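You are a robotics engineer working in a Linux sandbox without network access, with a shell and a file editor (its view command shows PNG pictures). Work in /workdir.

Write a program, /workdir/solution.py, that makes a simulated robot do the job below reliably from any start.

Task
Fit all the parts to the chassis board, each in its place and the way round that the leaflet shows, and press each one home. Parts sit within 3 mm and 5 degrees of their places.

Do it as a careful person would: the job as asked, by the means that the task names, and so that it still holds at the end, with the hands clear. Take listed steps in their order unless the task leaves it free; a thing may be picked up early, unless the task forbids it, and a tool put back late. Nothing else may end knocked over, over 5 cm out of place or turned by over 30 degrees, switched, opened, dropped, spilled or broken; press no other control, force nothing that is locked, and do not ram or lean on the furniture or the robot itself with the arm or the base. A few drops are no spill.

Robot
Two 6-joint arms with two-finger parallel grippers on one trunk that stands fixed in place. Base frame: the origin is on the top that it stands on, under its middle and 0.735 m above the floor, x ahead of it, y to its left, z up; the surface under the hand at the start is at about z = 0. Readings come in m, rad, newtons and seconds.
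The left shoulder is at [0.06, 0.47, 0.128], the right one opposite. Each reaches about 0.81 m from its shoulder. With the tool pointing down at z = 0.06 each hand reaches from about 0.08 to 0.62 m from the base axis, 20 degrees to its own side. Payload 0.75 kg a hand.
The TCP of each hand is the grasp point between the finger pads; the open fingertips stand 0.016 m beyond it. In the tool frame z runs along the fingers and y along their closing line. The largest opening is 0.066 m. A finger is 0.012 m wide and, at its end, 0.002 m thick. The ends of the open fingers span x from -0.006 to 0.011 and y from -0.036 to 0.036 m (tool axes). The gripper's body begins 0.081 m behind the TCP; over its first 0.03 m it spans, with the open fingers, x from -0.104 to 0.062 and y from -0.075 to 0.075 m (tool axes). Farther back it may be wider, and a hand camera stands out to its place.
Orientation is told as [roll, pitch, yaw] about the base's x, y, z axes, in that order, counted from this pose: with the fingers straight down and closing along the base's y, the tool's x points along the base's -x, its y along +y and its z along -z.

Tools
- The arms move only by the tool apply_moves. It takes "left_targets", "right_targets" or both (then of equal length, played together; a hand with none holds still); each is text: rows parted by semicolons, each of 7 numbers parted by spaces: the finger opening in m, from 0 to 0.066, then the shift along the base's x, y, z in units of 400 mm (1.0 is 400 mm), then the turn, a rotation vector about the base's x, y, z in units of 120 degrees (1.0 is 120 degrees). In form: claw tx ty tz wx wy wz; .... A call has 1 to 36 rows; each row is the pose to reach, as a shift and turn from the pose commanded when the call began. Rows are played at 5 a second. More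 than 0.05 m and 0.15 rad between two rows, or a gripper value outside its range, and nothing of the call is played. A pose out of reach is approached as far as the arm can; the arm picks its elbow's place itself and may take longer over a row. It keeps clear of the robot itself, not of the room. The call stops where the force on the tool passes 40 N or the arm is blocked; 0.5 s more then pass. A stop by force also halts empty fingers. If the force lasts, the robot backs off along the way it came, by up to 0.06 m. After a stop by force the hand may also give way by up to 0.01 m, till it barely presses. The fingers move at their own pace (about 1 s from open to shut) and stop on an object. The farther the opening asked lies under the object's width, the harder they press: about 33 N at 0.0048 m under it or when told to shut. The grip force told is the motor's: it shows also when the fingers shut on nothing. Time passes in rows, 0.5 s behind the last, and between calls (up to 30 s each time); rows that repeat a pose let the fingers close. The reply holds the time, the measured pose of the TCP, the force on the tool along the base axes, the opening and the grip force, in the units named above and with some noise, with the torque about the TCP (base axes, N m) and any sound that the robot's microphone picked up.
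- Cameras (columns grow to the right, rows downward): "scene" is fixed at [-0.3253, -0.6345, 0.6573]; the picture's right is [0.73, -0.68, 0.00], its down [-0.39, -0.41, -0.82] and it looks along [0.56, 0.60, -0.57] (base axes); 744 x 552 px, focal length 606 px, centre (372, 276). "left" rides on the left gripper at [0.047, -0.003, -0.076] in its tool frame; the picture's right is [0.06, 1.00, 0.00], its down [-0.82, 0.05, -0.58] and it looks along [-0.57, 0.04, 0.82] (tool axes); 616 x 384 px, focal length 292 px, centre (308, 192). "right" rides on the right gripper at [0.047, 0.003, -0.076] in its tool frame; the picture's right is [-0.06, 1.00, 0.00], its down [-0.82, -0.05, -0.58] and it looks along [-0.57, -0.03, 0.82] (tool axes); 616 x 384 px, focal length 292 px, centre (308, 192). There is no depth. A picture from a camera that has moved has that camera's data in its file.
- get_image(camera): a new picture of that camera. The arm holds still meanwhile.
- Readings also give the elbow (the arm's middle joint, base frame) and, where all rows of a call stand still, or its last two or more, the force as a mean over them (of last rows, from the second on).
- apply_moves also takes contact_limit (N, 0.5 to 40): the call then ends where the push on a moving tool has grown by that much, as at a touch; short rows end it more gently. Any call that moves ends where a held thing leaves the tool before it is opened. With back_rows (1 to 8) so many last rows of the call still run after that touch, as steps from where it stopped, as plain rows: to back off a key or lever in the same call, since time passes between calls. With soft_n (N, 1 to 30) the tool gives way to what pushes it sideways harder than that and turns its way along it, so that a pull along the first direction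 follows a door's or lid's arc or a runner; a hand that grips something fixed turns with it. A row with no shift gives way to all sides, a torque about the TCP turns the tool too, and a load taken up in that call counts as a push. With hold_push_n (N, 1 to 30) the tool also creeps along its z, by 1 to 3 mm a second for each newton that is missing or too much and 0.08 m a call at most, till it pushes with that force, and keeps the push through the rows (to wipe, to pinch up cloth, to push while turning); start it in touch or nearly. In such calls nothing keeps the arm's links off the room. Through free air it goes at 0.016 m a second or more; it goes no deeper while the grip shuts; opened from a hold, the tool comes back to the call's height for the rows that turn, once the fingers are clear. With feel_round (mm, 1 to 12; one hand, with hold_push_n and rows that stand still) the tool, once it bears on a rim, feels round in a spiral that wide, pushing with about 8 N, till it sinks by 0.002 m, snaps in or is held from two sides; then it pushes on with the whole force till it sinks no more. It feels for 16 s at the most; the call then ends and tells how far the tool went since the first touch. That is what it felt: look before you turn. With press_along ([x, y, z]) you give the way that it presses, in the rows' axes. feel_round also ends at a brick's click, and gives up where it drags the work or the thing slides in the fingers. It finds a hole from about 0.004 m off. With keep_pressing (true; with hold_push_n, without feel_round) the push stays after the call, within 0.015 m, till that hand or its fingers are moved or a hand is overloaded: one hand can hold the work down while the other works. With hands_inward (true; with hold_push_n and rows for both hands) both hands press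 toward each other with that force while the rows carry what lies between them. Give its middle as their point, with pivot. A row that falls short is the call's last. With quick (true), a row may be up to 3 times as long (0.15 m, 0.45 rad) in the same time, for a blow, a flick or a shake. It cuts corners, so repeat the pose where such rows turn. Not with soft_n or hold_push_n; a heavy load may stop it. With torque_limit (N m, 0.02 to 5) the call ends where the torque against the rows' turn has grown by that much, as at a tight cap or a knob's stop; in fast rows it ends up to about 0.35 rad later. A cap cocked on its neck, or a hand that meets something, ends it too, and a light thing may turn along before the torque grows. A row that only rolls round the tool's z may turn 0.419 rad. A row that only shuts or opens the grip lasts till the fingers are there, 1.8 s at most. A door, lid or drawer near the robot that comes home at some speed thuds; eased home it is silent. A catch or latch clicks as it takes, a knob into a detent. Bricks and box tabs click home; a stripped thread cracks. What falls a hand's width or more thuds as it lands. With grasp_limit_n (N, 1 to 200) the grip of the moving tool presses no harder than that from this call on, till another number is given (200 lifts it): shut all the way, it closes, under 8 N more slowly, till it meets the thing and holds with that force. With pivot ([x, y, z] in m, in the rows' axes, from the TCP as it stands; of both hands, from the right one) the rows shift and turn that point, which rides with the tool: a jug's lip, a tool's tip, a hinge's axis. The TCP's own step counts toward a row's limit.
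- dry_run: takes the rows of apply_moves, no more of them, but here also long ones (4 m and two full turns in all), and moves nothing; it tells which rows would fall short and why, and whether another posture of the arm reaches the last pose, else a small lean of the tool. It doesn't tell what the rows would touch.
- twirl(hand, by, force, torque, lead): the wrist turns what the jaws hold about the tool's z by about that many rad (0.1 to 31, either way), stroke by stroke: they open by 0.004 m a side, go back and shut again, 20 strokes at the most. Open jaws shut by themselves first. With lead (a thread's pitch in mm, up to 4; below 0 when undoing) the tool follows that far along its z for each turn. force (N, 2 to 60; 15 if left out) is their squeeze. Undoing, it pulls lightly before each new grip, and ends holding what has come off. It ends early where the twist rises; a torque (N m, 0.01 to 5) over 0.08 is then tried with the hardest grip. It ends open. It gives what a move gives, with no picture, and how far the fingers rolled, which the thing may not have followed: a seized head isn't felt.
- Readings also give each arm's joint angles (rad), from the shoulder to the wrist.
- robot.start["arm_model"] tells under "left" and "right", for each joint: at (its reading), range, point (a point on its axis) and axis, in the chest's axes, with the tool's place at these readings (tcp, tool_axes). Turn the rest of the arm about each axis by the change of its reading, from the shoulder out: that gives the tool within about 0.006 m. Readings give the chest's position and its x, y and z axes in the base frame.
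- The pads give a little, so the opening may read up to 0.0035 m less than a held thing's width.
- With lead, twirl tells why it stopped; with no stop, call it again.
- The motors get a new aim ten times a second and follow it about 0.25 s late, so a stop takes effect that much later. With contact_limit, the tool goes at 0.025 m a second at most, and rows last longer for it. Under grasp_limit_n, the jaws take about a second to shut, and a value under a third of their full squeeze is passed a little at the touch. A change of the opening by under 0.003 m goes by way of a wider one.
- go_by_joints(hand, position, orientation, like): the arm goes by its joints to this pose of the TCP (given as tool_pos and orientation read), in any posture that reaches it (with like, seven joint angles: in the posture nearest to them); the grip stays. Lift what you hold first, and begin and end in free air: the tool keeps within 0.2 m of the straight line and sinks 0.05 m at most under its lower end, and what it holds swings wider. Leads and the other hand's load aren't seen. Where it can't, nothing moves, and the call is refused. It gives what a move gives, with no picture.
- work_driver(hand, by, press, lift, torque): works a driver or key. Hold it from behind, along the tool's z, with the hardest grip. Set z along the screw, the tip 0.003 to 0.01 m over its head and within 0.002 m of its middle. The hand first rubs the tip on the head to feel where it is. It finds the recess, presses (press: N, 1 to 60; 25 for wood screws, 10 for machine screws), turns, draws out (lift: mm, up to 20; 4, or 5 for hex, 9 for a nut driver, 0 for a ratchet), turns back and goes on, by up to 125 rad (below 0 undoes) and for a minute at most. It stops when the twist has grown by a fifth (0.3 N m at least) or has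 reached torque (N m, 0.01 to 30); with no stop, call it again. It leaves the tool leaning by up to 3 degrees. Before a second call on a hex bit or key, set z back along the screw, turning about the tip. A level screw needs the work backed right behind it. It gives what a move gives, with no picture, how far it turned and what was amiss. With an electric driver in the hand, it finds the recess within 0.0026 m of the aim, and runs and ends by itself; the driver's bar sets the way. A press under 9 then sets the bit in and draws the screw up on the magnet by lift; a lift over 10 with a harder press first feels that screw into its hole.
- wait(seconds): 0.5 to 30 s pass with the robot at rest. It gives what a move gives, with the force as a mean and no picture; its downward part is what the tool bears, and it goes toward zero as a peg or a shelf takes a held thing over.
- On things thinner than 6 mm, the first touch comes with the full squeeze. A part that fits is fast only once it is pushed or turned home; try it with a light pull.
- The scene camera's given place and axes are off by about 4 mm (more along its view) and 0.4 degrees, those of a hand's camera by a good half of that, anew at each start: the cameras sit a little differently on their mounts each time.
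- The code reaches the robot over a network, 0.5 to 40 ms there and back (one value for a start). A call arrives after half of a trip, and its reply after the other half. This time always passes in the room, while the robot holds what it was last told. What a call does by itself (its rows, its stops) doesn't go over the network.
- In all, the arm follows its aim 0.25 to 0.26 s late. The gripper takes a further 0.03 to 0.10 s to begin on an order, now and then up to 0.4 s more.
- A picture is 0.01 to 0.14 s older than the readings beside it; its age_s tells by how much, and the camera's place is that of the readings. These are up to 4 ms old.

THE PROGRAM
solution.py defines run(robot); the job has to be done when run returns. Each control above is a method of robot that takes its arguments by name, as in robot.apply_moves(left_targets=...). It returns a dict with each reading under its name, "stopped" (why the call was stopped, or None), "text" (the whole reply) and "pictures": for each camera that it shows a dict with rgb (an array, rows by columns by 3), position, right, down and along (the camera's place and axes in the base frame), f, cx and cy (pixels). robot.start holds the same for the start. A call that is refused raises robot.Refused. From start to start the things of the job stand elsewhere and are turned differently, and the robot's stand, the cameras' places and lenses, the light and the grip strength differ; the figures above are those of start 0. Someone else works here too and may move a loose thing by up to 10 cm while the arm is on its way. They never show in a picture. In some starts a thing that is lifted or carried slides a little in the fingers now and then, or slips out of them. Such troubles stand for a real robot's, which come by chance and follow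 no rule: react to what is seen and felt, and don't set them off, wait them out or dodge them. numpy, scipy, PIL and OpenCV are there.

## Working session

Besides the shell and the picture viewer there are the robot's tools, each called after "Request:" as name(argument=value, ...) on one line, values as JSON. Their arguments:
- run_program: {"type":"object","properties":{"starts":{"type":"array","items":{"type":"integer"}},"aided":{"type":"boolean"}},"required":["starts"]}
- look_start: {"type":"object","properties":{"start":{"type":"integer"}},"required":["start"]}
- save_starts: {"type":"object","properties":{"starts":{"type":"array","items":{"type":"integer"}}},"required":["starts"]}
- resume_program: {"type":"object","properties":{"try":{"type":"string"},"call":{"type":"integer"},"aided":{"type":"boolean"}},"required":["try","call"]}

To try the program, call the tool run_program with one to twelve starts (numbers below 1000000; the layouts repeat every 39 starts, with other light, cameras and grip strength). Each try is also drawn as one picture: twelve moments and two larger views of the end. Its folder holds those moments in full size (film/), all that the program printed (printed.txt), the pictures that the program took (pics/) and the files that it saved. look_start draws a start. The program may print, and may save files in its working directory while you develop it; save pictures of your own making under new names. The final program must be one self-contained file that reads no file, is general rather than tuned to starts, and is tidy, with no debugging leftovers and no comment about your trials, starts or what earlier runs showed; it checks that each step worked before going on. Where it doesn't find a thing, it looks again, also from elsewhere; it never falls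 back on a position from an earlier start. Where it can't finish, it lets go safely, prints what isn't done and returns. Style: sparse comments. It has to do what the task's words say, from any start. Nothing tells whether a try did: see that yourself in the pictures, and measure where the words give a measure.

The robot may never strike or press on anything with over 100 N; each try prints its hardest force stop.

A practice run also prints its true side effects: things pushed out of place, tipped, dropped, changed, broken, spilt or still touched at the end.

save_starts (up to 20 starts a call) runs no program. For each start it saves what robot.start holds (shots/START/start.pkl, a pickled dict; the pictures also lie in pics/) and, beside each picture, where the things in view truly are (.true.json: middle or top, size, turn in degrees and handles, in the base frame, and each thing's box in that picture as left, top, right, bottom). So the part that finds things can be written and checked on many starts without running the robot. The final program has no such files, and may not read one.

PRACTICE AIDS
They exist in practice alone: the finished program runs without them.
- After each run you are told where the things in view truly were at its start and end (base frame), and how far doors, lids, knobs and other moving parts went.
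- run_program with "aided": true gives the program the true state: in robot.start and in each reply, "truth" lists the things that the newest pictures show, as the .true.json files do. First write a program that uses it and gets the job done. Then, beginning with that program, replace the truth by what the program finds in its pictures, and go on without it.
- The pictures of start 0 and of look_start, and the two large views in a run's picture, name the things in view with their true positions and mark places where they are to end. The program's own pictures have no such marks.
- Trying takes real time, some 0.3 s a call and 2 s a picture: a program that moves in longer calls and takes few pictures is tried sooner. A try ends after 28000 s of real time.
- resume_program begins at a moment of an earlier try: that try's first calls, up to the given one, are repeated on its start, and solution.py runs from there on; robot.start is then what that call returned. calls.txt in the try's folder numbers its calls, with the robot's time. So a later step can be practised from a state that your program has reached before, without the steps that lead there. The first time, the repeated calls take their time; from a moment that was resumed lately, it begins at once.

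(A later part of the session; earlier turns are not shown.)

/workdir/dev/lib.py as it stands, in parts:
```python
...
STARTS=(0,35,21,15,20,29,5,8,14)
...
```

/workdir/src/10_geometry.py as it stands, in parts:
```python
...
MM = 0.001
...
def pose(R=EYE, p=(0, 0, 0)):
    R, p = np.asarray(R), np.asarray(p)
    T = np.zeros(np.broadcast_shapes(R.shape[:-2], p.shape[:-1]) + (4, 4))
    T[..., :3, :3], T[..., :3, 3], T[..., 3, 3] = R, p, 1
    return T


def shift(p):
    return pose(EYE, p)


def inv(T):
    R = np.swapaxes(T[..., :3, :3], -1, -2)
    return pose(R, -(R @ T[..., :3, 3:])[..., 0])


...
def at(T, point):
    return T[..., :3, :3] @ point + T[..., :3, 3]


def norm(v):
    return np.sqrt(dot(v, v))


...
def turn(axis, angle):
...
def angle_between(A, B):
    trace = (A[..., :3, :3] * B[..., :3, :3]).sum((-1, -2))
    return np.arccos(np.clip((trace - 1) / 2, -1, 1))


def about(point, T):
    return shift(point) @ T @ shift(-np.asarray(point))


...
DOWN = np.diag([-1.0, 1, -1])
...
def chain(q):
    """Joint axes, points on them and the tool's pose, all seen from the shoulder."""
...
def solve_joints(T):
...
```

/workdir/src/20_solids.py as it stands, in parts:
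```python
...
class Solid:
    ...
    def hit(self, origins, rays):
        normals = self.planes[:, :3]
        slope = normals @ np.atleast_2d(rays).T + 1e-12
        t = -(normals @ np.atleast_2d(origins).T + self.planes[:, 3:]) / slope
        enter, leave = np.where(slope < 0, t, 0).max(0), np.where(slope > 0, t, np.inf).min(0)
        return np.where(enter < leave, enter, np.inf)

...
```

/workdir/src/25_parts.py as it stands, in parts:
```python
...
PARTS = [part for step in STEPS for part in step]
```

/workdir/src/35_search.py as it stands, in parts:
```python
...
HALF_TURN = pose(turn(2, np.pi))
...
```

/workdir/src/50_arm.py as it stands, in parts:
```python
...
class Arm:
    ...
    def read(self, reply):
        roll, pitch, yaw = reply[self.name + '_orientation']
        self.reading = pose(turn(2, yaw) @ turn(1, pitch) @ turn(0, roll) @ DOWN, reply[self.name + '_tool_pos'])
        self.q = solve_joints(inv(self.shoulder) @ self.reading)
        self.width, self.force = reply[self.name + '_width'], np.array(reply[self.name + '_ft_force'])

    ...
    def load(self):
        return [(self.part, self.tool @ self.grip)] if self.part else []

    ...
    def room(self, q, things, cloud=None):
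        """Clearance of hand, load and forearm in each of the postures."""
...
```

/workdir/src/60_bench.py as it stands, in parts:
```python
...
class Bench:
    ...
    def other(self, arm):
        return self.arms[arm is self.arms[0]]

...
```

```bash
cd /workdir; cat dev/lib.py; cat runs/009_start0/printed.txt | cut -c1-220
```

```text
import os
os.environ['OPENBLAS_NUM_THREADS']='1'
import glob, pickle, sys, time
for _f in sorted(glob.glob('/workdir/src/*.py')): exec(compile(open(_f).read(),_f,'exec'))
sys.path.insert(0,'/workdir'); from mont import mont
np.set_printoptions(precision=3,suppress=True,linewidth=190); cv2.setNumThreads(1)
NAMES={'green module card':'green card','red module card':'red card','blue module card':'blue card','yellow module card':'yellow card','tuner can':'tuner','large blue capacitor':'blue capacitor','small brown capacitor':'brown capacitor','blue relay':'relay','white thermistor':'thermistor'}
PART={p.name:p for p in PARTS}
STARTS=(0,35,21,15,20,29,5,8,14)
KK=np.array([[291.5,0,307.5],[0,291.5,191.5],[0,0,1]])
def crop(img,C,p,span,n=230,items=(),K=KK):
    z=np.array(p)-C[:3,3]; d=np.linalg.norm(z); z/=d; x=unit(np.cross(C[:3,1],z)); R=np.c_[x,np.cross(z,x),z]
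    Kv=np.array([[n*d/span,0,n/2-.5],[0,n*d/span,n/2-.5],[0,0,1]])
    im=cv2.warpPerspective(img,K@C[:3,:3].T@R@np.linalg.inv(Kv),(n,n),flags=cv2.INTER_CUBIC|cv2.WARP_INVERSE_MAP)
    im=(255*(im/max(120,np.percentile(im,99.5))).clip(0,1)**.7).astype(np.uint8)
    return overlay(im,pose(R,C[:3,3]),items,Kv)
def overlay(im,C,items,K=KK,col=(0,255,0)):
    im=np.ascontiguousarray(im).astype(np.uint8)
    for m,T in items:
        M=inv(C)@T; P=apply(M,m.visible_edges(inv(M)[:3,3])[0])@K.T; P=P[P[:,2]>.01]
        for x,y in (P[:,:2]/P[:,2:]).round().astype(int):
            if 0<=x<im.shape[1] and 0<=y<im.shape[0]: im[y,x]=col
    return im
def shapefit(model,inst,reach=1.5,show=True,free=1.0):
    """inst: [(T,views)] -> suggested lo/hi of each solid"""
    n=len(model.solids); lo=np.array([s.corners.min(0) for s in model.solids]); hi=np.array([s.corners.max(0) for s in model.solids])
    data=[]
    for T,views in inst:
        R=[]
        for k,v in enumerate(views):
            p,pull,off,st,ln,nr,o=v.find_edges(model,T,reach); a=((p-lo[o])/(hi-lo)[o]).clip(0,1)
            J=np.zeros((len(p),n,6)); J[np.arange(len(p)),o]=np.c_[pull*(1-a),pull*a]
            N=np.zeros((len(p),6+2*len(views))); N[:,:3]=pull; N[:,3:6]=np.cross(p,pull); N[:,6+2*k:8+2*k]=nr
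            R.append(np.c_[J.reshape(len(p),6*n),N,off,st*ln])
        R=np.concatenate(R); data.append([R[:,:6*n],R[:,6*n:-2],R[:,-2],R[:,-1],R[:,-2]])
    for sc in (1,.6,.4,.4):
        A=np.eye(6*n)/(free*MM)**2; b=np.zeros(6*n); back=[]
        for J,N,e,w0,r in data:
            w=w0/(1+(r/sc/reach)**2)/4; Hn=np.linalg.inv(N.T*w@N+np.diag([1]*6+[2.]*(N.shape[1]-6))); B=J.T*w@N
            A+=J.T*w@J-B@Hn@B.T; b+=J.T*w@e-B@Hn@(N.T*w@e); back.append(Hn@(N.T*w))
        d=np.linalg.solve(A,b)
        for D,Bk in zip(data,back): r=D[2]-D[0]@d; D[4]=r-D[1]@(Bk@r)
    d=d.reshape(n,6); sg=(1/np.sqrt(np.diag(A))).reshape(n,6)/MM
    wt=1/(sg**2+.03**2); g=np.array([np.median(np.repeat(d[:,[k,k+3]].ravel(),(wt[:,[k,k+3]].ravel()/10+1).astype(int))) for k in range(3)]); d=d-np.r_[g,g]
    if show:
        for i,s in enumerate(model.solids):
            print('  %-7s'%MATERIALS[s.material],'  '.join('%s[%s]'%('xyz'[k],','.join('%.1f%s'%((v[i,k]+d[i,k+j])/MM,'?' if sg[i,k+j]>.12 else '') for v,j in((lo,0),(hi,3)))) for k in range(3)))
    return d
def load8(s):
    P,F=pickle.load(open(f'/workdir/tmp/008_start{s}.pkl','rb')); U=shift([0,0,.001])
    for f in F: f['W']=U@f['W']
    return U@P,F
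CHIP={0:(.495,.2275),35:(.204,.361),21:(.276,.319),15:(.401,.446),29:(.231,.299),5:(.285,.503),14:(.18,.344),8:(.3675,.531),20:(.362,.445)}
def scene8(s):
    P,F=load8(s); M=pickle.load(open('/workdir/tmp/room.pkl','rb'))[s]; room=[(CHASSIS,P),(MAT,M)]
    mk=lambda f,extra=(): View(f['img'],f['W'],fingers(f['W']@inv(f['X']),f['w'])+room+list(extra))
    L=refine(LEAFLET,M@shift([0,.163,0]),[mk(f) for f in F if f['tag'] in('cal','survey')][::2],(8,6,4,3,2,1.5),(.01,.01,1e-6,1e-6,1e-6,.02)); room+=[(TABLE,pose()),(LEAFLET,L)]
    return F,mk,room
[60] errors [array([ 18.51,  -8.06,  -7.35, -77.59, -20.37, -32.02,   0.84,   2.34,   1.47,  -2.88,   8.87,   5.27,   0.63,  -1.13,  -3.53,   2.56,   0.38,  -0.18]), array([  1.24,  -1.06,  -1.15,  -2.25, -37.28, -27.63,
[63] right step t 151.8 cmd [40. 40. 40. 40. 40. 40.] q [34.56 36.62 18.97 36.47 44.37 24.22] F [ 0.3 -0.1  0.4]
[64] right wait t 152.8 cmd [40. 40. 40. 40. 40. 40.] q [35.3  36.9  20.37 34.72 44.8  25.02] F [0.7 0.6 1.3]
[65] right wait t 154.3 cmd [40. 40. 40. 40. 40. 40.] q [34.68 37.38 20.84 35.77 45.8  24.38] F [ 0.7 -0.3  1.7]
[66] right wait t 157.8 cmd [40. 40. 40. 40. 40. 40.] q [34.78 36.75 23.97 35.86 44.3  24.41] F [ 1.1 -0.1  0.3]
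[67] right wait t 168.3 cmd [40. 40. 40. 40. 40. 40.] q [35.8  39.1  25.38 35.29 44.56 25.41] F [ 0.1 -0.1  1.3]
[68] right step t 169.2 cmd [-40. -40. -40. -40. -40. -40.] q [-36.19 -28.5  -28.35 -38.84 -36.36 -38.75] F [ 0.2  0.1 -2.5]
[69] right wait t 170.2 cmd [-40. -40. -40. -40. -40. -40.] q [-36.98 -29.46 -28.12 -38.8  -38.66 -39.47] F [-0.8  0.4 -1.3]
[70] right wait t 171.7 cmd [-40. -40. -40. -40. -40. -40.] q [-37.03 -30.1  -28.75 -37.86 -39.36 -38.61] F [-0.5  0.9 -0.9]
[71] right wait t 175.2 cmd [-40. -40. -40. -40. -40. -40.] q [-37.   -29.35 -34.82 -39.87 -35.03 -38.47] F [ 0.4  0.4 -1.8]
[72] right wait t 185.8 cmd [-40. -40. -40. -40. -40. -40.] q [-36.42 -34.02 -35.34 -40.81 -38.89 -39.64] F [ 1.1  1.2 -0.3]
[73] right inc t 186.7 cmd [-34. -34. -34. -34. -34. -34.] q [-37.53 -33.96 -35.5  -36.8  -31.78 -39.48] F [-0.7 -1.5 -0.6]
[74] right inc t 187.6 cmd [-28. -28. -28. -28. -28. -28.] q [-34.   -33.24 -37.32 -30.81 -23.68 -38.89] F [-0.8 -1.1  0.8]
[75] right inc t 188.5 cmd [-22. -22. -22. -22. -22. -22.] q [-26.47 -31.55 -33.96 -26.   -18.65 -34.01] F [1.3 1.5 1.6]
[76] right inc t 189.4 cmd [-16. -16. -16. -16. -16. -16.] q [-21.12 -26.48 -27.48 -16.96 -14.25 -29.7 ] F [1.  0.3 2. ]
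[77] right inc t 190.3 cmd [-12. -12. -12. -12. -12. -12.] q [-14.96 -21.5  -22.59 -10.88 -12.18 -24.19] F [0.8 0.3 0.9]
[78] right inc t 191.3 cmd [-8. -8. -8. -8. -8. -8.] q [-10.15 -15.19 -15.3  -11.5   -6.75 -21.35] F [ 0.4 -2.3  0.4]
[79] right inc t 192.2 cmd [-6. -6. -6. -6. -6. -6.] q [-10.09 -15.38 -15.35  -6.43  -4.63 -19.78] F [-0.5 -0.7  1. ]
[80] right inc t 193.1 cmd [-4. -4. -4. -4. -4. -4.] q [ -4.42 -15.75 -10.09  -7.31  -5.49 -15.02] F [1.4 1.3 1.7]
[81] right inc t 194.1 cmd [-3. -3. -3. -3. -3. -3.] q [ -5.09 -14.76  -5.52  -2.08  -4.19 -16.2 ] F [-0.4  0.4  0.9]
[82] right inc t 195.1 cmd [-2. -2. -2. -2. -2. -2.] q [ -4.7  -15.08  -5.02  -4.    -1.33 -15.62] F [ 0.2 -0.4  1.2]
[83] right inc t 196.0 cmd [-1. -1. -1. -1. -1. -1.] q [ -4.44 -15.09   0.7   -3.99  -7.03 -15.38] F [0.6 1.5 2. ]
[84] right inc t 196.9 cmd [0. 0. 0. 0. 0. 0.] q [ -4.67 -12.61  -0.3   -0.64   0.37 -12.9 ] F [-1.5 -2.6  0.3]
[85] right inc t 197.8 cmd [10. 10. 10. 10. 10. 10.] q [ 5.35 -4.41  6.8   9.47  6.65 -5.73] F [0.9 0.1 2.8]
[86] right inc t 198.7 cmd [20. 20. 20. 20. 20. 20.] q [16.28  6.14 18.28 21.26 17.76 11.38] F [ 0.1 -0.4  1.7]
[87] right inc t 199.7 cmd [16. 16. 16. 16. 16. 16.] q [17.38  7.51 19.46 17.53 21.45 10.81] F [-2.9 -4.9 -1.6]
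[88] right inc t 200.6 cmd [12. 12. 12. 12. 12. 12.] q [17.04  9.7  13.31 12.23 19.69 11.83] F [-1.8 -2.7 -0.9]
[89] right inc t 201.5 cmd [8. 8. 8. 8. 8. 8.] q [11.57  8.57 14.54 13.3   8.58  7.13] F [-2.1 -1.6 -2.1]
[90] right inc t 202.4 cmd [4. 4. 4. 4. 4. 4.] q [ 8.1   8.09  2.79  5.82 14.2   6.37] F [-2.4 -2.1 -1.9]
[91] right inc t 203.3 cmd [0. 0. 0. 0. 0. 0.] q [ 2.17  8.99  0.22  4.58  2.02 -4.55] F [-0.1  1.2  0.1]
[92] right inc t 204.2 cmd [-4. -4. -4. -4. -4. -4.] q [ 1.88  9.04 -1.99 -4.63  1.56 -5.02] F [-0.3 -0.9 -2.5]
[93] right inc t 205.2 cmd [-8. -8. -8. -8. -8. -8.] q [-2.    2.17 -3.88 -7.45 -7.6  -7.6 ] F [ 0.7  2.2 -1.1]
[94] right inc t 206.1 cmd [-12. -12. -12. -12. -12. -12.] q [ -8.89   1.54  -9.03  -6.74  -6.85 -12.56] F [-0.2 -0.6 -1.9]
[95] right inc t 207.0 cmd [-14. -14. -14. -14. -14. -14.] q [ -9.26  -2.16 -10.11  -6.96  -9.07 -11.9 ] F [ 0.4  1.2 -2.4]
[96] right inc t 207.9 cmd [-15. -15. -15. -15. -15. -15.] q [ -9.05  -2.39 -10.75 -17.13 -10.87 -12.65] F [ 0.4  0.7 -2. ]
[97] right inc t 208.8 cmd [-16. -16. -16. -16. -16. -16.] q [-10.29  -1.91 -16.87 -16.18  -7.26 -12.02] F [-0.3 -0.4 -1.6]
[98]    reply {'stopped': "stopped in row 1 (right hand): the force on the tool changed by as much as was asked; the commanded pose now lies on the row's line, as far along as the tool got"}
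[98] right cl t 209.8 cmd [30. 30. 30. 30. 30. 30.] q [-10.55  -2.87 -16.1  -13.23  -9.17 -12.55] F [1.8 1.1 0.3]
t: 209.8
left_tool_pos: [0.2962, 0.4661, 0.2172]
left_orientation: [0.083, 0.023, -0.064]
left_ft_force: [-0.1, 0.8, -0.7]
left_moment: [0.0, 0.01, 0.03]
left_width: 0.0659
left_gripper_force: 0.1
left_joint angles: [0.086, -0.389, 0.0, 2.0, -0.082, 1.557, 0.023]
left_elbow: [0.0011, 0.4749, 0.428]
right_tool_pos: [0.3063, -0.0837, 0.1557]
right_orientation: [-0.007, 0.007, 0.974]
right_ft_force: [1.8, 1.1, 0.3]
right_moment: [-0.07, -0.02, -0.03]
right_width: 0.0659
right_gripper_force: 0.1
right_joint angles: [1.007, 0.36, 0.0, 1.319, -0.007, 1.47, 0.031]
right_elbow: [0.1458, -0.3339, 0.3882]
right joints allow a turn about the tool's z of: [2.967, -2.967]
chest position: [0.0, -0.0001, 0.1281]
chest axes: [[1.0, 0.0, 0.0], [0.0, 1.0, 0.0], [0.0, 0.0, 1.0]]
stopped in row 1 (right hand): the force on the tool changed by as much as was asked; the commanded pose now lies on the row's line, as far along as the tool got
[99] right hold t 210.7 cmd [-10.55  14.67  -5.9  -13.21  -8.36 -12.55] q [-10.85  -2.94 -15.65 -13.23  -9.55 -12.85] F [0.4 1.1 0.7]
[100] right wait t 213.2 cmd [-10.55  14.67  -5.9  -13.21  -8.36 -12.55] q [-10.85  -2.94 -15.65 -13.23  -9.55 -12.85] F [0.5 1.6 0.1]
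[101] right step t 214.1 cmd [40. 40. 40. 40. 40. 40.] q [43.9  13.61 15.69 33.05 40.32 40.74] F [ 0.2 -0.2  2.2]
[102] right wait t 215.1 cmd [40. 40. 40. 40. 40. 40.] q [44.17 17.01 14.8  33.51 42.78 41.03] F [-0.6  0.1  1.7]
[103] right step t 216.1 cmd [-40. -40. -40. -40. -40. -40.] q [-34.5  -36.86 -38.34 -37.37 -41.85 -33.09] F [ 0.3 -0.2 -1.2]
[104] right wait t 217.1 cmd [-40. -40. -40. -40. -40. -40.] q [-33.75 -38.29 -38.33 -38.3  -43.45 -34.17] F [ 0.6  1.  -2.7]
[107] left step t 226.4 cmd [40. 40. 40. 40. 40. 40.] q [39.04 17.6  59.77 36.71 17.47 45.85] F [-0.4  1.1  1.3]
[108] left wait t 227.5 cmd [40. 40. 40. 40. 40. 40.] q [39.04 18.62 61.7  37.12 19.38 47.  ] F [-1.4  1.6  0.5]
[109] left wait t 229.0 cmd [40. 40. 40. 40. 40. 40.] q [39.04 18.7  61.92 37.12 19.09 46.96] F [-1.4  2.5  0.2]
[110] left wait t 232.5 cmd [40. 40. 40. 40. 40. 40.] q [39.43 19.31 62.43 37.24 18.93 47.31] F [-0.7  1.5  0.1]
[111] left wait t 243.0 cmd [40. 40. 40. 40. 40. 40.] q [39.9  20.92 62.12 37.14 19.79 45.89] F [-0.6  0.2  0.2]
[112] left step t 243.9 cmd [-40. -40. -40. -40. -40. -40.] q [-38.02 -33.25 -10.95 -38.32 -52.7  -23.48] F [ 0.1  0.5 -3. ]
[113] left wait t 244.9 cmd [-40. -40. -40. -40. -40. -40.] q [-38.28 -34.17 -10.72 -37.96 -55.81 -27.94] F [-0.2 -1.5 -1.8]
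[114] left wait t 246.4 cmd [-40. -40. -40. -40. -40. -40.] q [-37.99 -33.66 -12.83 -37.99 -54.22 -27.57] F [ 0.1 -1.5 -2. ]
[115] left wait t 249.9 cmd [-40. -40. -40. -40. -40. -40.] q [-38.61 -35.03 -13.97 -37.89 -54.69 -28.23] F [ 0.1 -0.7 -1.1]
[116] left wait t 260.4 cmd [-40. -40. -40. -40. -40. -40.] q [-38.6  -38.34 -17.36 -39.79 -55.03 -27.91] F [ 1.7 -1.1 -0.4]
[117] left inc t 261.4 cmd [-34. -34. -34. -34. -34. -34.] q [-36.98 -39.56 -13.06 -37.92 -59.18 -25.8 ] F [ 1.1 -4.5  0.2]
[118] left inc t 262.3 cmd [-28. -28. -28. -28. -28. -28.] q [-33.99 -38.22 -13.82 -29.4  -44.81 -22.46] F [ 1.1 -1.9  1.3]
[119] left inc t 263.3 cmd [-22. -22. -22. -22. -22. -22.] q [-24.74 -39.55  -3.48 -26.91 -41.19 -15.39] F [-0.5 -0.1  0.5]
[120] left inc t 264.2 cmd [-16. -16. -16. -16. -16. -16.] q [-23.08 -34.82  -4.27 -16.05 -29.21 -13.54] F [-0.1  0.3  0.7]
[121] left inc t 265.1 cmd [-12. -12. -12. -12. -12. -12.] q [-15.52 -27.36  -3.81 -16.28 -23.68  -5.54] F [-1.1  1.2  0.6]
[122] left inc t 266.0 cmd [-8. -8. -8. -8. -8. -8.] q [-14.69 -22.06  -3.43  -6.18 -22.48  -4.95] F [ 1.3 -0.8  1.8]
[123] left inc t 267.0 cmd [-6. -6. -6. -6. -6. -6.] q [-14.01 -16.78  -2.81  -5.13 -11.47  -3.52] F [-2.4  2.   0. ]
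[124] left inc t 267.9 cmd [-4. -4. -4. -4. -4. -4.] q [-11.37 -17.1   -1.98  -5.12 -13.19  -1.01] F [ 1.1 -1.5  1.4]
[125] left inc t 268.8 cmd [-3. -3. -3. -3. -3. -3.] q [-10.66 -16.57   0.3   -4.07 -11.06  -0.25] F [-1.6  0.3  1.1]
[126] left inc t 269.7 cmd [-2. -2. -2. -2. -2. -2.] q [ -8.91 -15.18  -1.82  -4.06  -8.48   1.71] F [-0.5  0.   1.2]
[127] left inc t 270.6 cmd [-1. -1. -1. -1. -1. -1.] q [ -8.56 -15.81  -0.05  -2.02  -7.66   1.9 ] F [-1.2 -0.1  1. ]
[128] left inc t 271.6 cmd [0. 0. 0. 0. 0. 0.] q [ -8.92 -15.83   3.    -1.99  -9.67   1.36] F [0.  0.4 1.2]
[129] left inc t 272.5 cmd [10. 10. 10. 10. 10. 10.] q [ 2.78 -3.86  7.91  7.89  4.28 13.23] F [-1.7  0.4  0.8]
[130] left inc t 273.4 cmd [20. 20. 20. 20. 20. 20.] q [11.28 11.62 12.38 19.13 14.43 19.6 ] F [ 0.1 -2.   1.8]
[131] left inc t 274.3 cmd [16. 16. 16. 16. 16. 16.] q [11.47 11.66 13.53 17.14 13.27 19.85] F [-1.2  0.5 -0.8]
[132] left inc t 275.2 cmd [12. 12. 12. 12. 12. 12.] q [11.51 12.17 12.69 10.95  6.77 19.86] F [-0.5  0.1 -0.5]
[133] left inc t 276.1 cmd [8. 8. 8. 8. 8. 8.] q [11.43 11.62 11.39  4.92  6.68 21.38] F [-1.4  1.8 -1.4]
[134] left inc t 277.1 cmd [4. 4. 4. 4. 4. 4.] q [ 9.85 11.79  6.66  2.54  4.53 18.86] F [-0.2  1.7 -2.5]
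[135] left inc t 278.0 cmd [0. 0. 0. 0. 0. 0.] q [ 2.59 10.57  7.55  1.99 -3.48 10.95] F [ 0.7 -0.8 -1.1]
[136] left inc t 278.9 cmd [-4. -4. -4. -4. -4. -4.] q [ 2.72  8.67  3.36 -6.26 -7.27 11.71] F [ 1.2 -0.3 -2.6]
[137] left inc t 279.8 cmd [-8. -8. -8. -8. -8. -8.] q [ -3.86   2.92  -2.81  -5.73 -10.9    5.77] F [ 1.7 -1.6 -1.6]
[138] left inc t 280.7 cmd [-12. -12. -12. -12. -12. -12.] q [ -4.5   -3.43  -2.01 -15.   -20.2    5.59] F [ 2.3 -1.9 -0.7]
[139] left inc t 281.6 cmd [-14. -14. -14. -14. -14. -14.] q [ -7.48  -4.62  -1.91 -16.05 -20.96   3.69] F [ 1.3 -1.2 -2. ]
[140] left inc t 282.6 cmd [-15. -15. -15. -15. -15. -15.] q [-11.93  -7.9   -3.82 -14.13 -25.45  -1.35] F [ 1.3 -3.  -0.3]
[141] left inc t 283.5 cmd [-16. -16. -16. -16. -16. -16.] q [-13.59  -8.84  -2.7  -14.13 -27.5   -3.16] F [ 1.2 -0.9 -1.5]
[142]    reply {'stopped': "stopped in row 1 (left hand): the force on the tool changed by as much as was asked; the commanded pose now lies on the row's line, as far along as the tool got"}
[142] left cl t 284.5 cmd [30. 30. 30. 30. 30. 30.] q [-13.05  -8.87  -3.28 -13.12 -26.93  -2.72] F [ 0.4 -1.2  2.1]
t: 284.5
left_tool_pos: [0.2957, 0.0749, 0.1492]
left_orientation: [0.073, -0.005, -1.075]
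left_ft_force: [0.4, -1.2, 2.1]
left_moment: [0.08, 0.01, 0.0]
left_width: 0.0659
left_gripper_force: 0.1
left_joint angles: [1.065, 0.36, 0.0, 1.342, -0.073, 1.435, 0.0]
left_elbow: [0.138, 0.329, 0.3879]
right_tool_pos: [0.2922, -0.4584, 0.2286]
right_orientation: [0.002, 0.014, -0.035]
right_ft_force: [-0.6, 0.2, -0.5]
right_moment: [0.03, 0.05, 0.05]
right_width: 0.0659
right_gripper_force: 0.1
right_joint angles: [0.047, -0.408, 0.0, 1.976, 0.003, 1.59, 0.08]
right_elbow: [-0.0051, -0.4729, 0.427]
left joints allow a turn about the tool's z of: [2.967, -2.967]
chest position: [0.0, -0.0001, 0.1281]
chest axes: [[1.0, 0.0, 0.0], [0.0, 1.0, 0.0], [0.0, 0.0, 1.0]]
stopped in row 1 (left hand): the force on the tool changed by as much as was asked; the commanded pose now lies on the row's line, as far along as the tool got
[143] left hold t 285.4 cmd [-13.05   8.72   6.9  -13.79 -26.12  -2.65] q [-13.05  -8.87  -3.28 -13.12 -26.93  -2.72] F [ 0.6 -1.4  0.4]
[144] left wait t 287.9 cmd [-13.05   8.72   6.9  -13.79 -26.12  -2.65] q [-13.24  -9.    -2.75 -13.12 -27.32  -2.94] F [ 0.9 -1.   0. ]
[145] left step t 288.8 cmd [40. 40. 40. 40. 40. 40.] q [33.1  13.54 20.54 31.08 39.93 30.21] F [-0.1 -1.3  1.5]
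[146] left wait t 289.8 cmd [40. 40. 40. 40. 40. 40.] q [32.98 14.12 22.7  35.38 41.94 31.03] F [-0.3  0.2  1.3]
[147] left step t 290.8 cmd [-40. -40. -40. -40. -40. -40.] q [-41.35 -33.66 -50.42 -38.89 -34.16 -37.78] F [ 0.8 -0.2 -1.9]
[148] left wait t 291.8 cmd [-40. -40. -40. -40. -40. -40.] q [-41.7  -34.32 -53.6  -38.78 -33.31 -38.1 ] F [-0.1 -0.2 -3.3]
real 295 in calls 276, calls 148 pics 22 sim 292
```

View /workdir/start0/pics/000_scene.png

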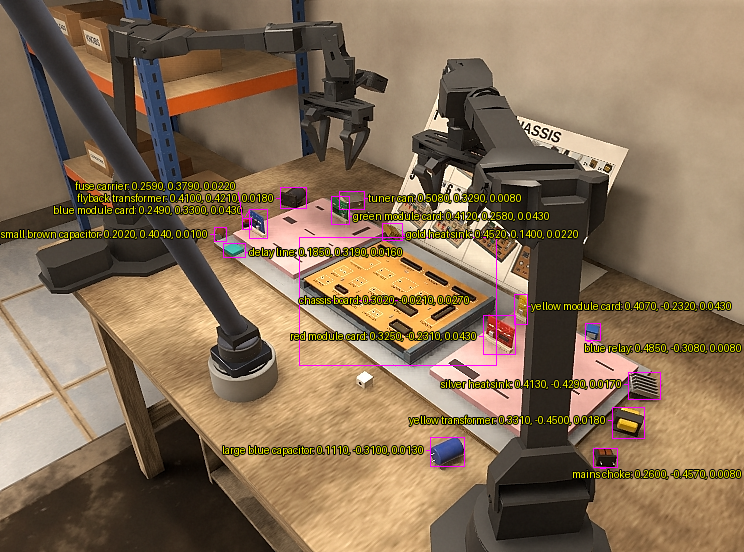

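```bash
cd /workdir; cat > dev/sv2.py <<'E'
exec(open('/workdir/dev/lib.py').read())
import re
for s in (0,5,8):
  for name in ('right','left'):
    L=[l for l in open(f'/workdir/runs/009_start{s}/printed.txt') if f' {name} inc ' in l]
    C=np.array([[float(x) for x in re.search(r'cmd \[(.*?)\]',l)[1].split()] for l in L])/1000
    Q=np.array([[float(x) for x in re.search(r' q \[(.*?)\]',l)[1].split()] for l in L])/1000
    side=1 if name=='left' else -1
    q0=solve_joints(inv(shift((.06,.47*side,.128)))@pose(turn(2,-1.*side)@DOWN,(.3,.08*side,.15)))
    Tc=chain(q0+C)[2]; Tq=chain(q0+Q)[2]
    d=np.c_[(Tq-Tc)[:,:3,3],Rotation.from_matrix(Tq[:,:3,:3]@Tc[:,:3,:3].transpose(0,2,1)).as_rotvec()]*1000
    print(s,name,'up  ',d[4:14].mean(0).round(1),d[4:14].std(0).round(2),'joint',((Q-C)[4:14]*1000).mean(0).round(1),((Q-C)[4:14]*1000).std(0).round(1))
    print(s,name,'down',d[20:].mean(0).round(1),d[20:].std(0).round(2),'joint',((Q-C)[20:]*1000).mean(0).round(1),((Q-C)[20:]*1000).std(0).round(1))
E
python3 dev/sv2.py; grep -h errors runs/009_start*/printed.txt; python3 - <<'E'
import pickle
L=pickle.load(open('/workdir/runs/009_start0/log.pkl','rb'))
print([ (e[0][:3],e[2].get('t')) for e in L[:40] if e[0]!='note'])
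E
```

```text
0 right up   [ 1.9 -0.1  6.7 13.9 -9.9  9.9] [0.48 0.72 0.7  2.74 1.9  2.03] joint [ -3.1 -11.8  -4.2  -1.   -1.1 -12.9] [1.3 2.3 3.8 1.7 2.2 1.8]
0 right down [ -3.    0.4  -6.7 -15.7  12.5   3.2] [0.42 0.29 0.49 2.61 3.47 1.43] joint [ 5.1 12.4  2.9  2.1  4.7  1.7] [1.1 1.4 1.9 3.5 2.7 1.6]
0 left up   [ -2.5  -2.7   5.6 -17.7  -9.5  -9.9] [0.51 0.86 0.83 2.56 1.96 0.63] joint [ -7.3 -13.3   1.6  -1.2  -8.3   2.9] [1.4 2.1 4.  1.6 2.8 1.6]
0 left down [  1.6   1.6  -7.1   9.5   5.1 -10.3] [0.44 0.45 0.51 2.13 2.46 0.44] joint [ 4.7  8.6 10.4 -0.  -8.  15.1] [2.  1.4 2.8 2.1 3.  2.1]
5 right up   [ 2.2 -0.4 10.  17.5 -9.4 12.9] [0.41 0.67 0.78 3.84 2.12 1.4 ] joint [ -5.2 -15.4  -9.7   1.4   5.2 -18.3] [1.2 1.1 1.5 1.7 1.9 1.5]
5 right down [ -3.4   0.2  -3.8 -14.   12.1  10.5] [0.19 0.33 0.52 0.73 1.35 0.58] joint [ 5.2  8.4 -0.6  3.  10.4 -5.8] [0.7 0.3 1.9 0.9 1.4 1.3]
5 left up   [ -1.2  -2.2   4.2 -17.7 -13.7  -3.4] [0.41 0.54 0.66 2.14 1.49 1.9 ] joint [ -5.9 -13.2   6.2   2.5 -15.3  -2.9] [1.5 1.  2.4 1.3 1.7 2.7]
5 left down [ 1.3  2.6 -8.7 13.8  1.  -2.8] [0.42 0.31 0.97 4.19 2.01 0.22] joint [  2.6   6.8  18.4   6.1 -12.8   4.8] [1.  2.6 1.3 0.7 3.3 1. ]
8 right up   [ 1.8 -1.3  8.5 12.8 -7.6  9.9] [0.54 0.53 0.89 4.3  2.93 1.37] joint [ -5.1 -14.7  -6.1   0.4   5.8 -15.1] [1.3 2.1 2.3 2.2 3.4 2.1]
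8 right down [ -2.6  -0.5  -3.5 -11.4  13.1  10.2] [0.39 0.35 0.63 3.42 2.03 0.81] joint [ 1.9  6.7  1.1  5.3  8.7 -8.9] [0.9 2.1 1.9 1.3 3.7 1. ]
8 left up   [ -1.3  -2.9   3.8 -14.3  -9.4  -0.6] [0.54 0.62 0.69 3.33 1.8  1.62] joint [-6.1 -7.3 -1.4  0.7 -8.4 -5.5] [1.2 1.2 1.7 2.  1.7 2.6]
8 left down [  1.2   2.3 -10.1  20.8   5.5  -1.2] [0.18 0.76 0.78 3.93 2.04 2.95] joint [ 2.2 14.  12.1  6.  -5.4  2.8] [0.9 1.4 1.7 0.5 3.  3. ]
[60] errors [array([ 18.51,  -8.06,  -7.35, -77.59, -20.37, -32.02,   0.84,   2.34,   1.47,  -2.88,   8.87,   5.27,   0.63,  -1.13,  -3.53,   2.56,   0.38,  -0.18]), array([  1.24,  -1.06,  -1.15,  -2.25, -37.28, -27.63,  -0.84,  -2.36,   1.5 ,  -5.69,  -1.36,   0.35,  -0.03,   1.34,  -2.68,  -0.26,  -1.64,  -1.32])] [309.62 -27.36] [324.76 -23.69]
[58] errors [array([-14.4 ,  -2.81,  -5.64,   5.34, -44.28,  36.19,  -1.38,   1.69,   1.56,  -3.02,   5.42,  -4.1 ,   1.83,   1.34,   5.39,   1.33,  -1.55,  -1.45]), array([-17.65,  -7.33,   1.37,  23.95,  20.79,  87.07,   1.37,  -1.7 ,   0.77,  -1.5 ,   4.4 ,  -5.02,   2.33,  -1.86,   0.32,  -0.05,  -3.72,  -2.85])] [370.26 115.88] [373.7   74.93]
[68] errors [array([ -8.69,   2.99,  -3.94,  47.2 ,  -6.62, -18.7 ,  -0.8 ,   0.13,   2.01,   3.62,  -1.42,  -2.47,   0.91,   0.65,   0.43,   2.8 ,  -2.37,  -2.13]), array([-10.13,   5.76,   1.73,  50.3 , -31.69,   8.4 ,   0.81,  -0.11,   3.34,   3.52,  -2.52,  -2.88,  -1.33,   0.88,   2.74,   3.08,   1.94,   1.89])] [358.44  78.92] [373.43  83.12]
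[('sta', 0.0), ('app', 4.0), ('app', 5.2), ('get', None), ('app', 10.1), ('app', 13.4), ('app', 15.1), ('get', None), ('app', 20.6), ('get', None), ('app', 25.8), ('app', 29.3), ('app', 31.4), ('get', None), ('app', 35.5), ('get', None), ('app', 39.8), ('get', None), ('app', 44.1), ('get', None), ('app', 49.0), ('get', None), ('app', 53.3), ('app', 56.6), ('app', 60.1), ('app', 61.6), ('get', None), ('app', 65.1), ('get', None), ('app', 68.8), ('get', None), ('app', 72.8), ('app', 74.7), ('app', 78.0), ('get', None), ('app', 82.8), ('app', 86.4), ('app', 88.5), ('get', None), ('app', 94.4)]
```

```bash
cd /workdir
cat > dev/t2.py <<'E'
exec(open('/workdir/dev/lib.py').read())
for s in STARTS:
    out=[]
    for p in PARTS[4:]:
        try: d=pickle.load(open(f'/workdir/tmp/inst/{p.name}_{s}.pkl','rb'))
        except Exception as e: continue
        T=d[0]
        if T[2,2]>.7: out.append('%s(%.2f,%.2f,up%.2f)'%(p.name,T[0,3],T[1,3],T[2,2]))
    print(s,out)
E
ls tmp/inst | head -3; python3 dev/t2.py; cat dev/fit8.py; python3 - <<'E'
import json
print(json.load(open('/workdir/shots/0/pics/000_scene.true.json')) if 0 else '')
import glob
f=glob.glob('/workdir/shots/0/**/*scene*.true.json',recursive=True)[0]
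print(open(f).read()[:900])
E
```

```text
blue capacitor_0.pkl
blue capacitor_14.pkl
blue capacitor_15.pkl
0 ['yellow transformer(0.34,-0.45,up0.93)', 'long chip(0.21,-0.45,up1.00)']
35 ['yellow transformer(0.50,-0.17,up1.00)', 'long chip(0.46,-0.44,up1.00)', 'fuse carrier(0.51,0.38,up1.00)', 'short chip(0.21,0.36,up0.81)']
21 ['yellow transformer(0.45,-0.26,up1.00)', 'tuner(0.41,0.09,up1.00)', 'long chip(0.18,-0.38,up1.00)', 'short chip(0.28,0.32,up1.00)']
15 ['tuner(0.46,0.24,up1.00)', 'blue capacitor(0.52,-0.21,up0.89)', 'long chip(0.23,-0.17,up1.00)', 'fuse carrier(0.22,0.40,up1.00)', 'short chip(0.40,0.45,up0.99)']
20 ['tuner(0.24,0.30,up0.99)', 'long chip(0.24,-0.31,up1.00)']
29 ['tuner(0.55,0.40,up1.00)', 'long chip(0.47,-0.41,up0.99)', 'fuse carrier(0.30,0.47,up1.00)', 'short chip(0.23,0.30,up1.00)']
5 ['flyback transformer(0.39,0.35,up1.00)', 'tuner(0.57,0.38,up1.00)', 'long chip(0.25,-0.10,up0.99)', 'fuse carrier(0.55,0.31,up1.00)', 'short chip(0.29,0.50,up1.00)']
8 ['yellow transformer(0.24,-0.34,up0.93)', 'tuner(0.51,0.14,up1.00)', 'long chip(0.30,-0.13,up1.00)', 'fuse carrier(0.51,0.19,up1.00)', 'short chip(0.37,0.53,up1.00)']
14 ['flyback transformer(0.19,0.25,up0.94)', 'tuner(0.46,0.03,up1.00)', 'blue capacitor(0.41,-0.41,up1.00)', 'long chip(0.19,-0.29,up1.00)', 'relay(0.25,-0.27,up1.00)', 'short chip(0.18,0.34,up0.98)']
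from lib import *
from multiprocessing import Pool
def job(s):
    F,mk,room=scene8(s); out={}
    for n in dict.fromkeys(f['tag'] for f in F):
        if n in (None,'cal','survey','leaflet'): continue
        part=PART[NAMES.get(n,n)]
        if len(sys.argv)>1 and not any(a in part.name for a in sys.argv[1:]): continue
        ks=[k for k,f in enumerate(F) if f['tag']==n]; V=[mk(F[k]) for k in ks]
        c=np.array(F[ks[-1]]['all'][n]['centre']) if n in F[ks[-1]]['all'] else np.array([*CHIP[s],.01])
        t=time.time(); Ps,sc=rough_poses(part,V,c,.014); t1=time.time()
        Ps=np.array([refine(part,T,V,(3,2,1.5)) for T in Ps[:6]]); E=np.array([np.mean([evidence(part,T,v) for v in V],0) for T in Ps]); o=distinct_poses(part,Ps,E[:,0],2,.4)
        T=refine(part,Ps[o[0]],V,(1.5,1,1)); out[part.name]=(T,ks,V)
        print(s,part.name,len(V),'t %.1f %.1f'%(t1-t,time.time()-t1),'rank',o[0],'rough',sc[:2].round(1),'ev',E[o,0].round(2),'frac %.2f'%(E[o[0],0]/E[o[0],1]),'d',((at(T,part.centre)-c)*1000).round(0),flush=True)
        for v in V: v.tints=v.tints.astype(np.float16); del v.background; v.rgb=v.rgb.astype(np.uint8)
        pickle.dump((T,V),open(f'../tmp/inst/{part.name}_{s}.pkl','wb')); out={}
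os.makedirs('../tmp/inst',exist_ok=True)
if __name__=='__main__': Pool(2).map(job,STARTS,1)

{"time_s": 0.0, "things": [{"name": "chassis board", "centre": [0.302, -0.021, 0.027], "size": [0.286, 0.21, 0.032], "yaw": -91.0, "tilt": 0, "foot_top_z": [0.011, 0.043], "box": [299, 237, 496, 365]}, {"name": "green module card", "centre": [0.412, 0.258, 0.043], "size": [0.052, 0.009, 0.052], "yaw": -91.0, "tilt": 0, "foot_top_z": [0.018, 0.069], "box": [331, 196, 349, 224]}, {"name": "red module card", "centre": [0.325, -0.231, 0.043], "size": [0.052, 0.009, 0.052], "yaw": -91.0, "tilt": 0, "foot_top_z": [0.018, 0.069], "box": [483, 315, 515, 354]}, {"name": "blue module card", "centre": [0.249, 0.33, 0.043], "size": [0.052, 0.009, 0.052], "yaw": -91.0, "tilt": 0, "foot_top_z": [0.018, 0.069], "box": [249, 209, 267, 238]}, {"name": "yellow module card", "centre": [0.407, -0.232, 0.043], "size": [0.052, 0.009, 0.052], "yaw": -91.0, "tilt": 0, "foot_top_z": [0.018, 0.069], "box": [514, 
```

```bash
cd /workdir; cat > dev/t2.py <<'E'
exec(open('/workdir/dev/lib.py').read())
R=pickle.load(open('/workdir/tmp/room.pkl','rb'))
ALL={}
for s in STARTS:
    out=[]; ALL[s]={}
    for p in PARTS:
        try: d=pickle.load(open(f'/workdir/tmp/inst/{p.name}_{s}.pkl','rb'))
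        except Exception as e: continue
        T=d[0]; ALL[s][p.name]=T
        if T[2,2]>.7 and p.seat[2,3]==0: print(s,p.name,(inv(R[s])@T)[:3,3]*1000,T[2,2].round(3))
pickle.dump(ALL,open('/workdir/tmp/poses.pkl','wb'))
E
python3 dev/t2.py
```

```text
0 yellow transformer [427.27   24.095   6.621] 0.927
35 yellow transformer [151.635 131.728  17.706] 1.0
21 yellow transformer [138.979 126.801  17.143] 1.0
15 blue capacitor [242.398 147.555  18.799] 0.894
5 flyback transformer [-279.788    9.174   26.52 ] 1.0
8 yellow transformer [ 422.236 -135.104    5.51 ] 0.931
14 flyback transformer [-319.551 -131.471   22.198] 0.936
14 blue capacitor [334.792  91.851  26.283] 1.0
14 relay [203.512 -69.6    24.594] 1.0
```

```bash
cd /workdir; cat > src/55_grips.py <<'E'


# ---------------------------------------------------------------- ways to hold a part

PAD = np.array([1.75, 0, 11]) * MM
CLOSING_FRAMES = [*turn(2, np.arange(12) * np.pi / 12), turn(0, np.pi / 2)]
HAND_FLIP = about(PAD, HALF_TURN)


class Grips:
    """Poses of a part in the tool's frame, each with the width held and a cost."""

    def __init__(self, poses, widths, costs):
        self.poses, self.widths, self.costs = np.array(poses), np.array(widths), np.array(costs, float)

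    def __getitem__(self, k):
        return Grips(self.poses[k], self.widths[k], self.costs[k])

    def __len__(self):
        return len(self.costs)

    def varied(self, costs, count):
        """Indices of cheap grips that differ from each other."""
        tools, costs, chosen = inv(self.poses), np.array(costs), []
        pads = at(tools, PAD)
        while len(chosen) < count and costs.min(initial=np.inf) < np.inf:
            k = costs.argmin()
            chosen.append(k)
            costs += 1.5 * np.exp(-(angle_between(tools, tools[k]) / 0.4) ** 2 - (norm(pads - pads[k]) / 0.008) ** 2)
            costs[k] = np.inf
        return np.array(chosen, int)


def reliefs(part, axes):
    """How far the part stands out toward each finger, in mm on a grid of 1 mm, and where both sides are level."""
    line = np.arange(-int(part.radius / MM) - 3, int(part.radius / MM) + 4) * MM
    grid = part.body_centre + line[:, None, None] * axes[:, 2] + line[:, None] * axes[:, 0]
    maps = []
    for out in (axes[:, 1], -axes[:, 1]):
        depth = np.min([solid.hit(grid.reshape(-1, 3) + 0.1 * out, -out) for solid in part.solids], 0)
        relief = np.float32(100 - np.minimum(depth, 0.2) / MM).reshape(len(line), -1)
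        maps.append(cv2.morphologyEx(relief, cv2.MORPH_CLOSE, np.ones((5, 5))))
    return grid, np.array(maps), (np.hypot(*np.gradient(maps, axis=(1, 2))) < 0.2).all(0) & (maps[0] > -99)


def pad_contact(maps, level):
    """For each place of the pads, where they come to rest and how much of them bears."""
    z, x = np.mgrid[-50:51, -50:51]
    finger = (z <= 6) & (abs(x) <= 8 - 0.28 * z)
    rest = np.array([np.max([cv2.dilate(relief, np.uint8(finger & (z > back))) - recess
                             for back, recess in ((-18, 0), (-35, 1), (-50, 3))], 0) for relief in maps])
    share, weights = 0, {-4: 0.1, -2: 0.25, 0: 0.3, 2: 0.25, 4: 0.1}
    for i, j in itertools.product(weights, weights):
        share += weights[i] * weights[j] * (np.roll(np.where(level, maps, -999), (i, j), (1, 2)) > rest - 0.6).all(0)
    return rest, cv2.blur(share, (3, 3))


@lru_cache(None)
def grips_of(part):
    frames = [frame for frame in CLOSING_FRAMES if reliefs(part, frame)[2].sum() > 20]
    rows = []
    for frame, angle in itertools.product(frames, np.arange(24) * np.pi / 12):
        axes = frame @ turn(1, angle)
        grid, maps, level = reliefs(part, axes)
        rest, share = pad_contact(maps, level)
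        good = (share > 0.33) & (rest.sum(0) < 56)
        centres = grid[good] + (rest[0] - rest[1])[good, None] / 2 * MM * axes[:, 1]
        widths, away = rest.sum(0)[good] * MM, norm(grid[good] - part.body_centre)
        costs = 0.2 / share[good] ** 2 + (away / 0.025) ** 2 + 60 * np.maximum(widths - 0.042, 0)
        spacing = max(2.1, np.sqrt(good.sum() * len(frames) / 60)) * MM
        while costs.min(initial=np.inf) < np.inf:
            k = costs.argmin()
            grip = shift(PAD) @ inv(pose(axes, centres[k]))
            rows += [(G, widths[k], costs[k]) for G in (grip, HAND_FLIP @ grip)]
            costs[norm(centres - centres[k]) < spacing] = np.inf
    return Grips(*zip(*rows))
E
cat > dev/t3.py <<'E'
exec(open('/workdir/dev/lib.py').read())
import collections
for p in PARTS[3:]:
    t=time.time(); g=grips_of(p); ax=abs(g.poses[:,1,:3]).round(2)
    c=collections.defaultdict(list)
    for a,w,k in zip(ax,g.widths,g.costs): c[('xyz'[a.argmax()] if a.max()>.999 else 'r',int(round(w*1000)))].append(k)
    print(p.name,len(g),'%.1fs'%(time.time()-t),' '.join('%s%d:%d(%.1f)'%(*k,len(v),min(v)) for k,v in c.items()))
E
python3 dev/t3.py
```

```text
yellow card 1262 0.8s y8:526(0.9) y2:368(0.6) y5:50(0.6) y6:22(1.1) x52:296(1.8)
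flyback transformer 934 4.6s y32:162(1.4) y12:118(0.8) r30:10(1.3) x39:118(0.3) x42:176(1.3) r35:124(0.7) z52:114(0.8) z46:64(1.2) z6:48(1.3)
silver heat sink 1060 1.6s y17:288(0.3) y12:134(0.4) x28:272(0.2) z40:316(0.2) z45:50(1.2)
yellow transformer 1668 0.8s y26:468(0.2) y28:116(1.4) x34:624(0.2) z32:404(0.2) z37:56(1.0)
gold heat sink 1060 1.9s y17:288(0.3) y12:134(0.4) x28:272(0.2) z40:316(0.2) z45:50(1.2)
tuner 2792 1.0s y54:710(0.9) x16:946(0.2) z46:1136(0.6)
blue capacitor 2164 2.5s y24:240(0.4) r24:1440(0.4) x24:240(0.4) z38:244(0.2)
brown capacitor 2084 1.8s y20:224(0.6) r20:1440(0.6) x20:240(0.6) z28:172(0.2) z34:8(1.5)
delay line 2344 0.6s y9:980(0.2) x34:904(0.3) z28:404(0.3) z34:56(1.3)
long chip 1972 0.7s y14:832(0.3) x48:58(0.8) x52:42(1.8) z14:1040(0.2)
mains choke 616 0.9s y16:112(0.7) x24:504(0.4)
fuse carrier 2116 0.3s y11:836(0.3) y6:6(1.1) x27:538(0.4) z22:736(0.4)
relay 2000 0.5s y16:864(0.2) x20:1024(0.2) z21:112(0.4)
thermistor 2364 0.4s y14:908(0.2) x18:976(0.2) z18:480(0.2)
short chip 2016 0.4s y14:960(0.3) x32:58(0.5) x36:42(1.2) z14:956(0.2)
```

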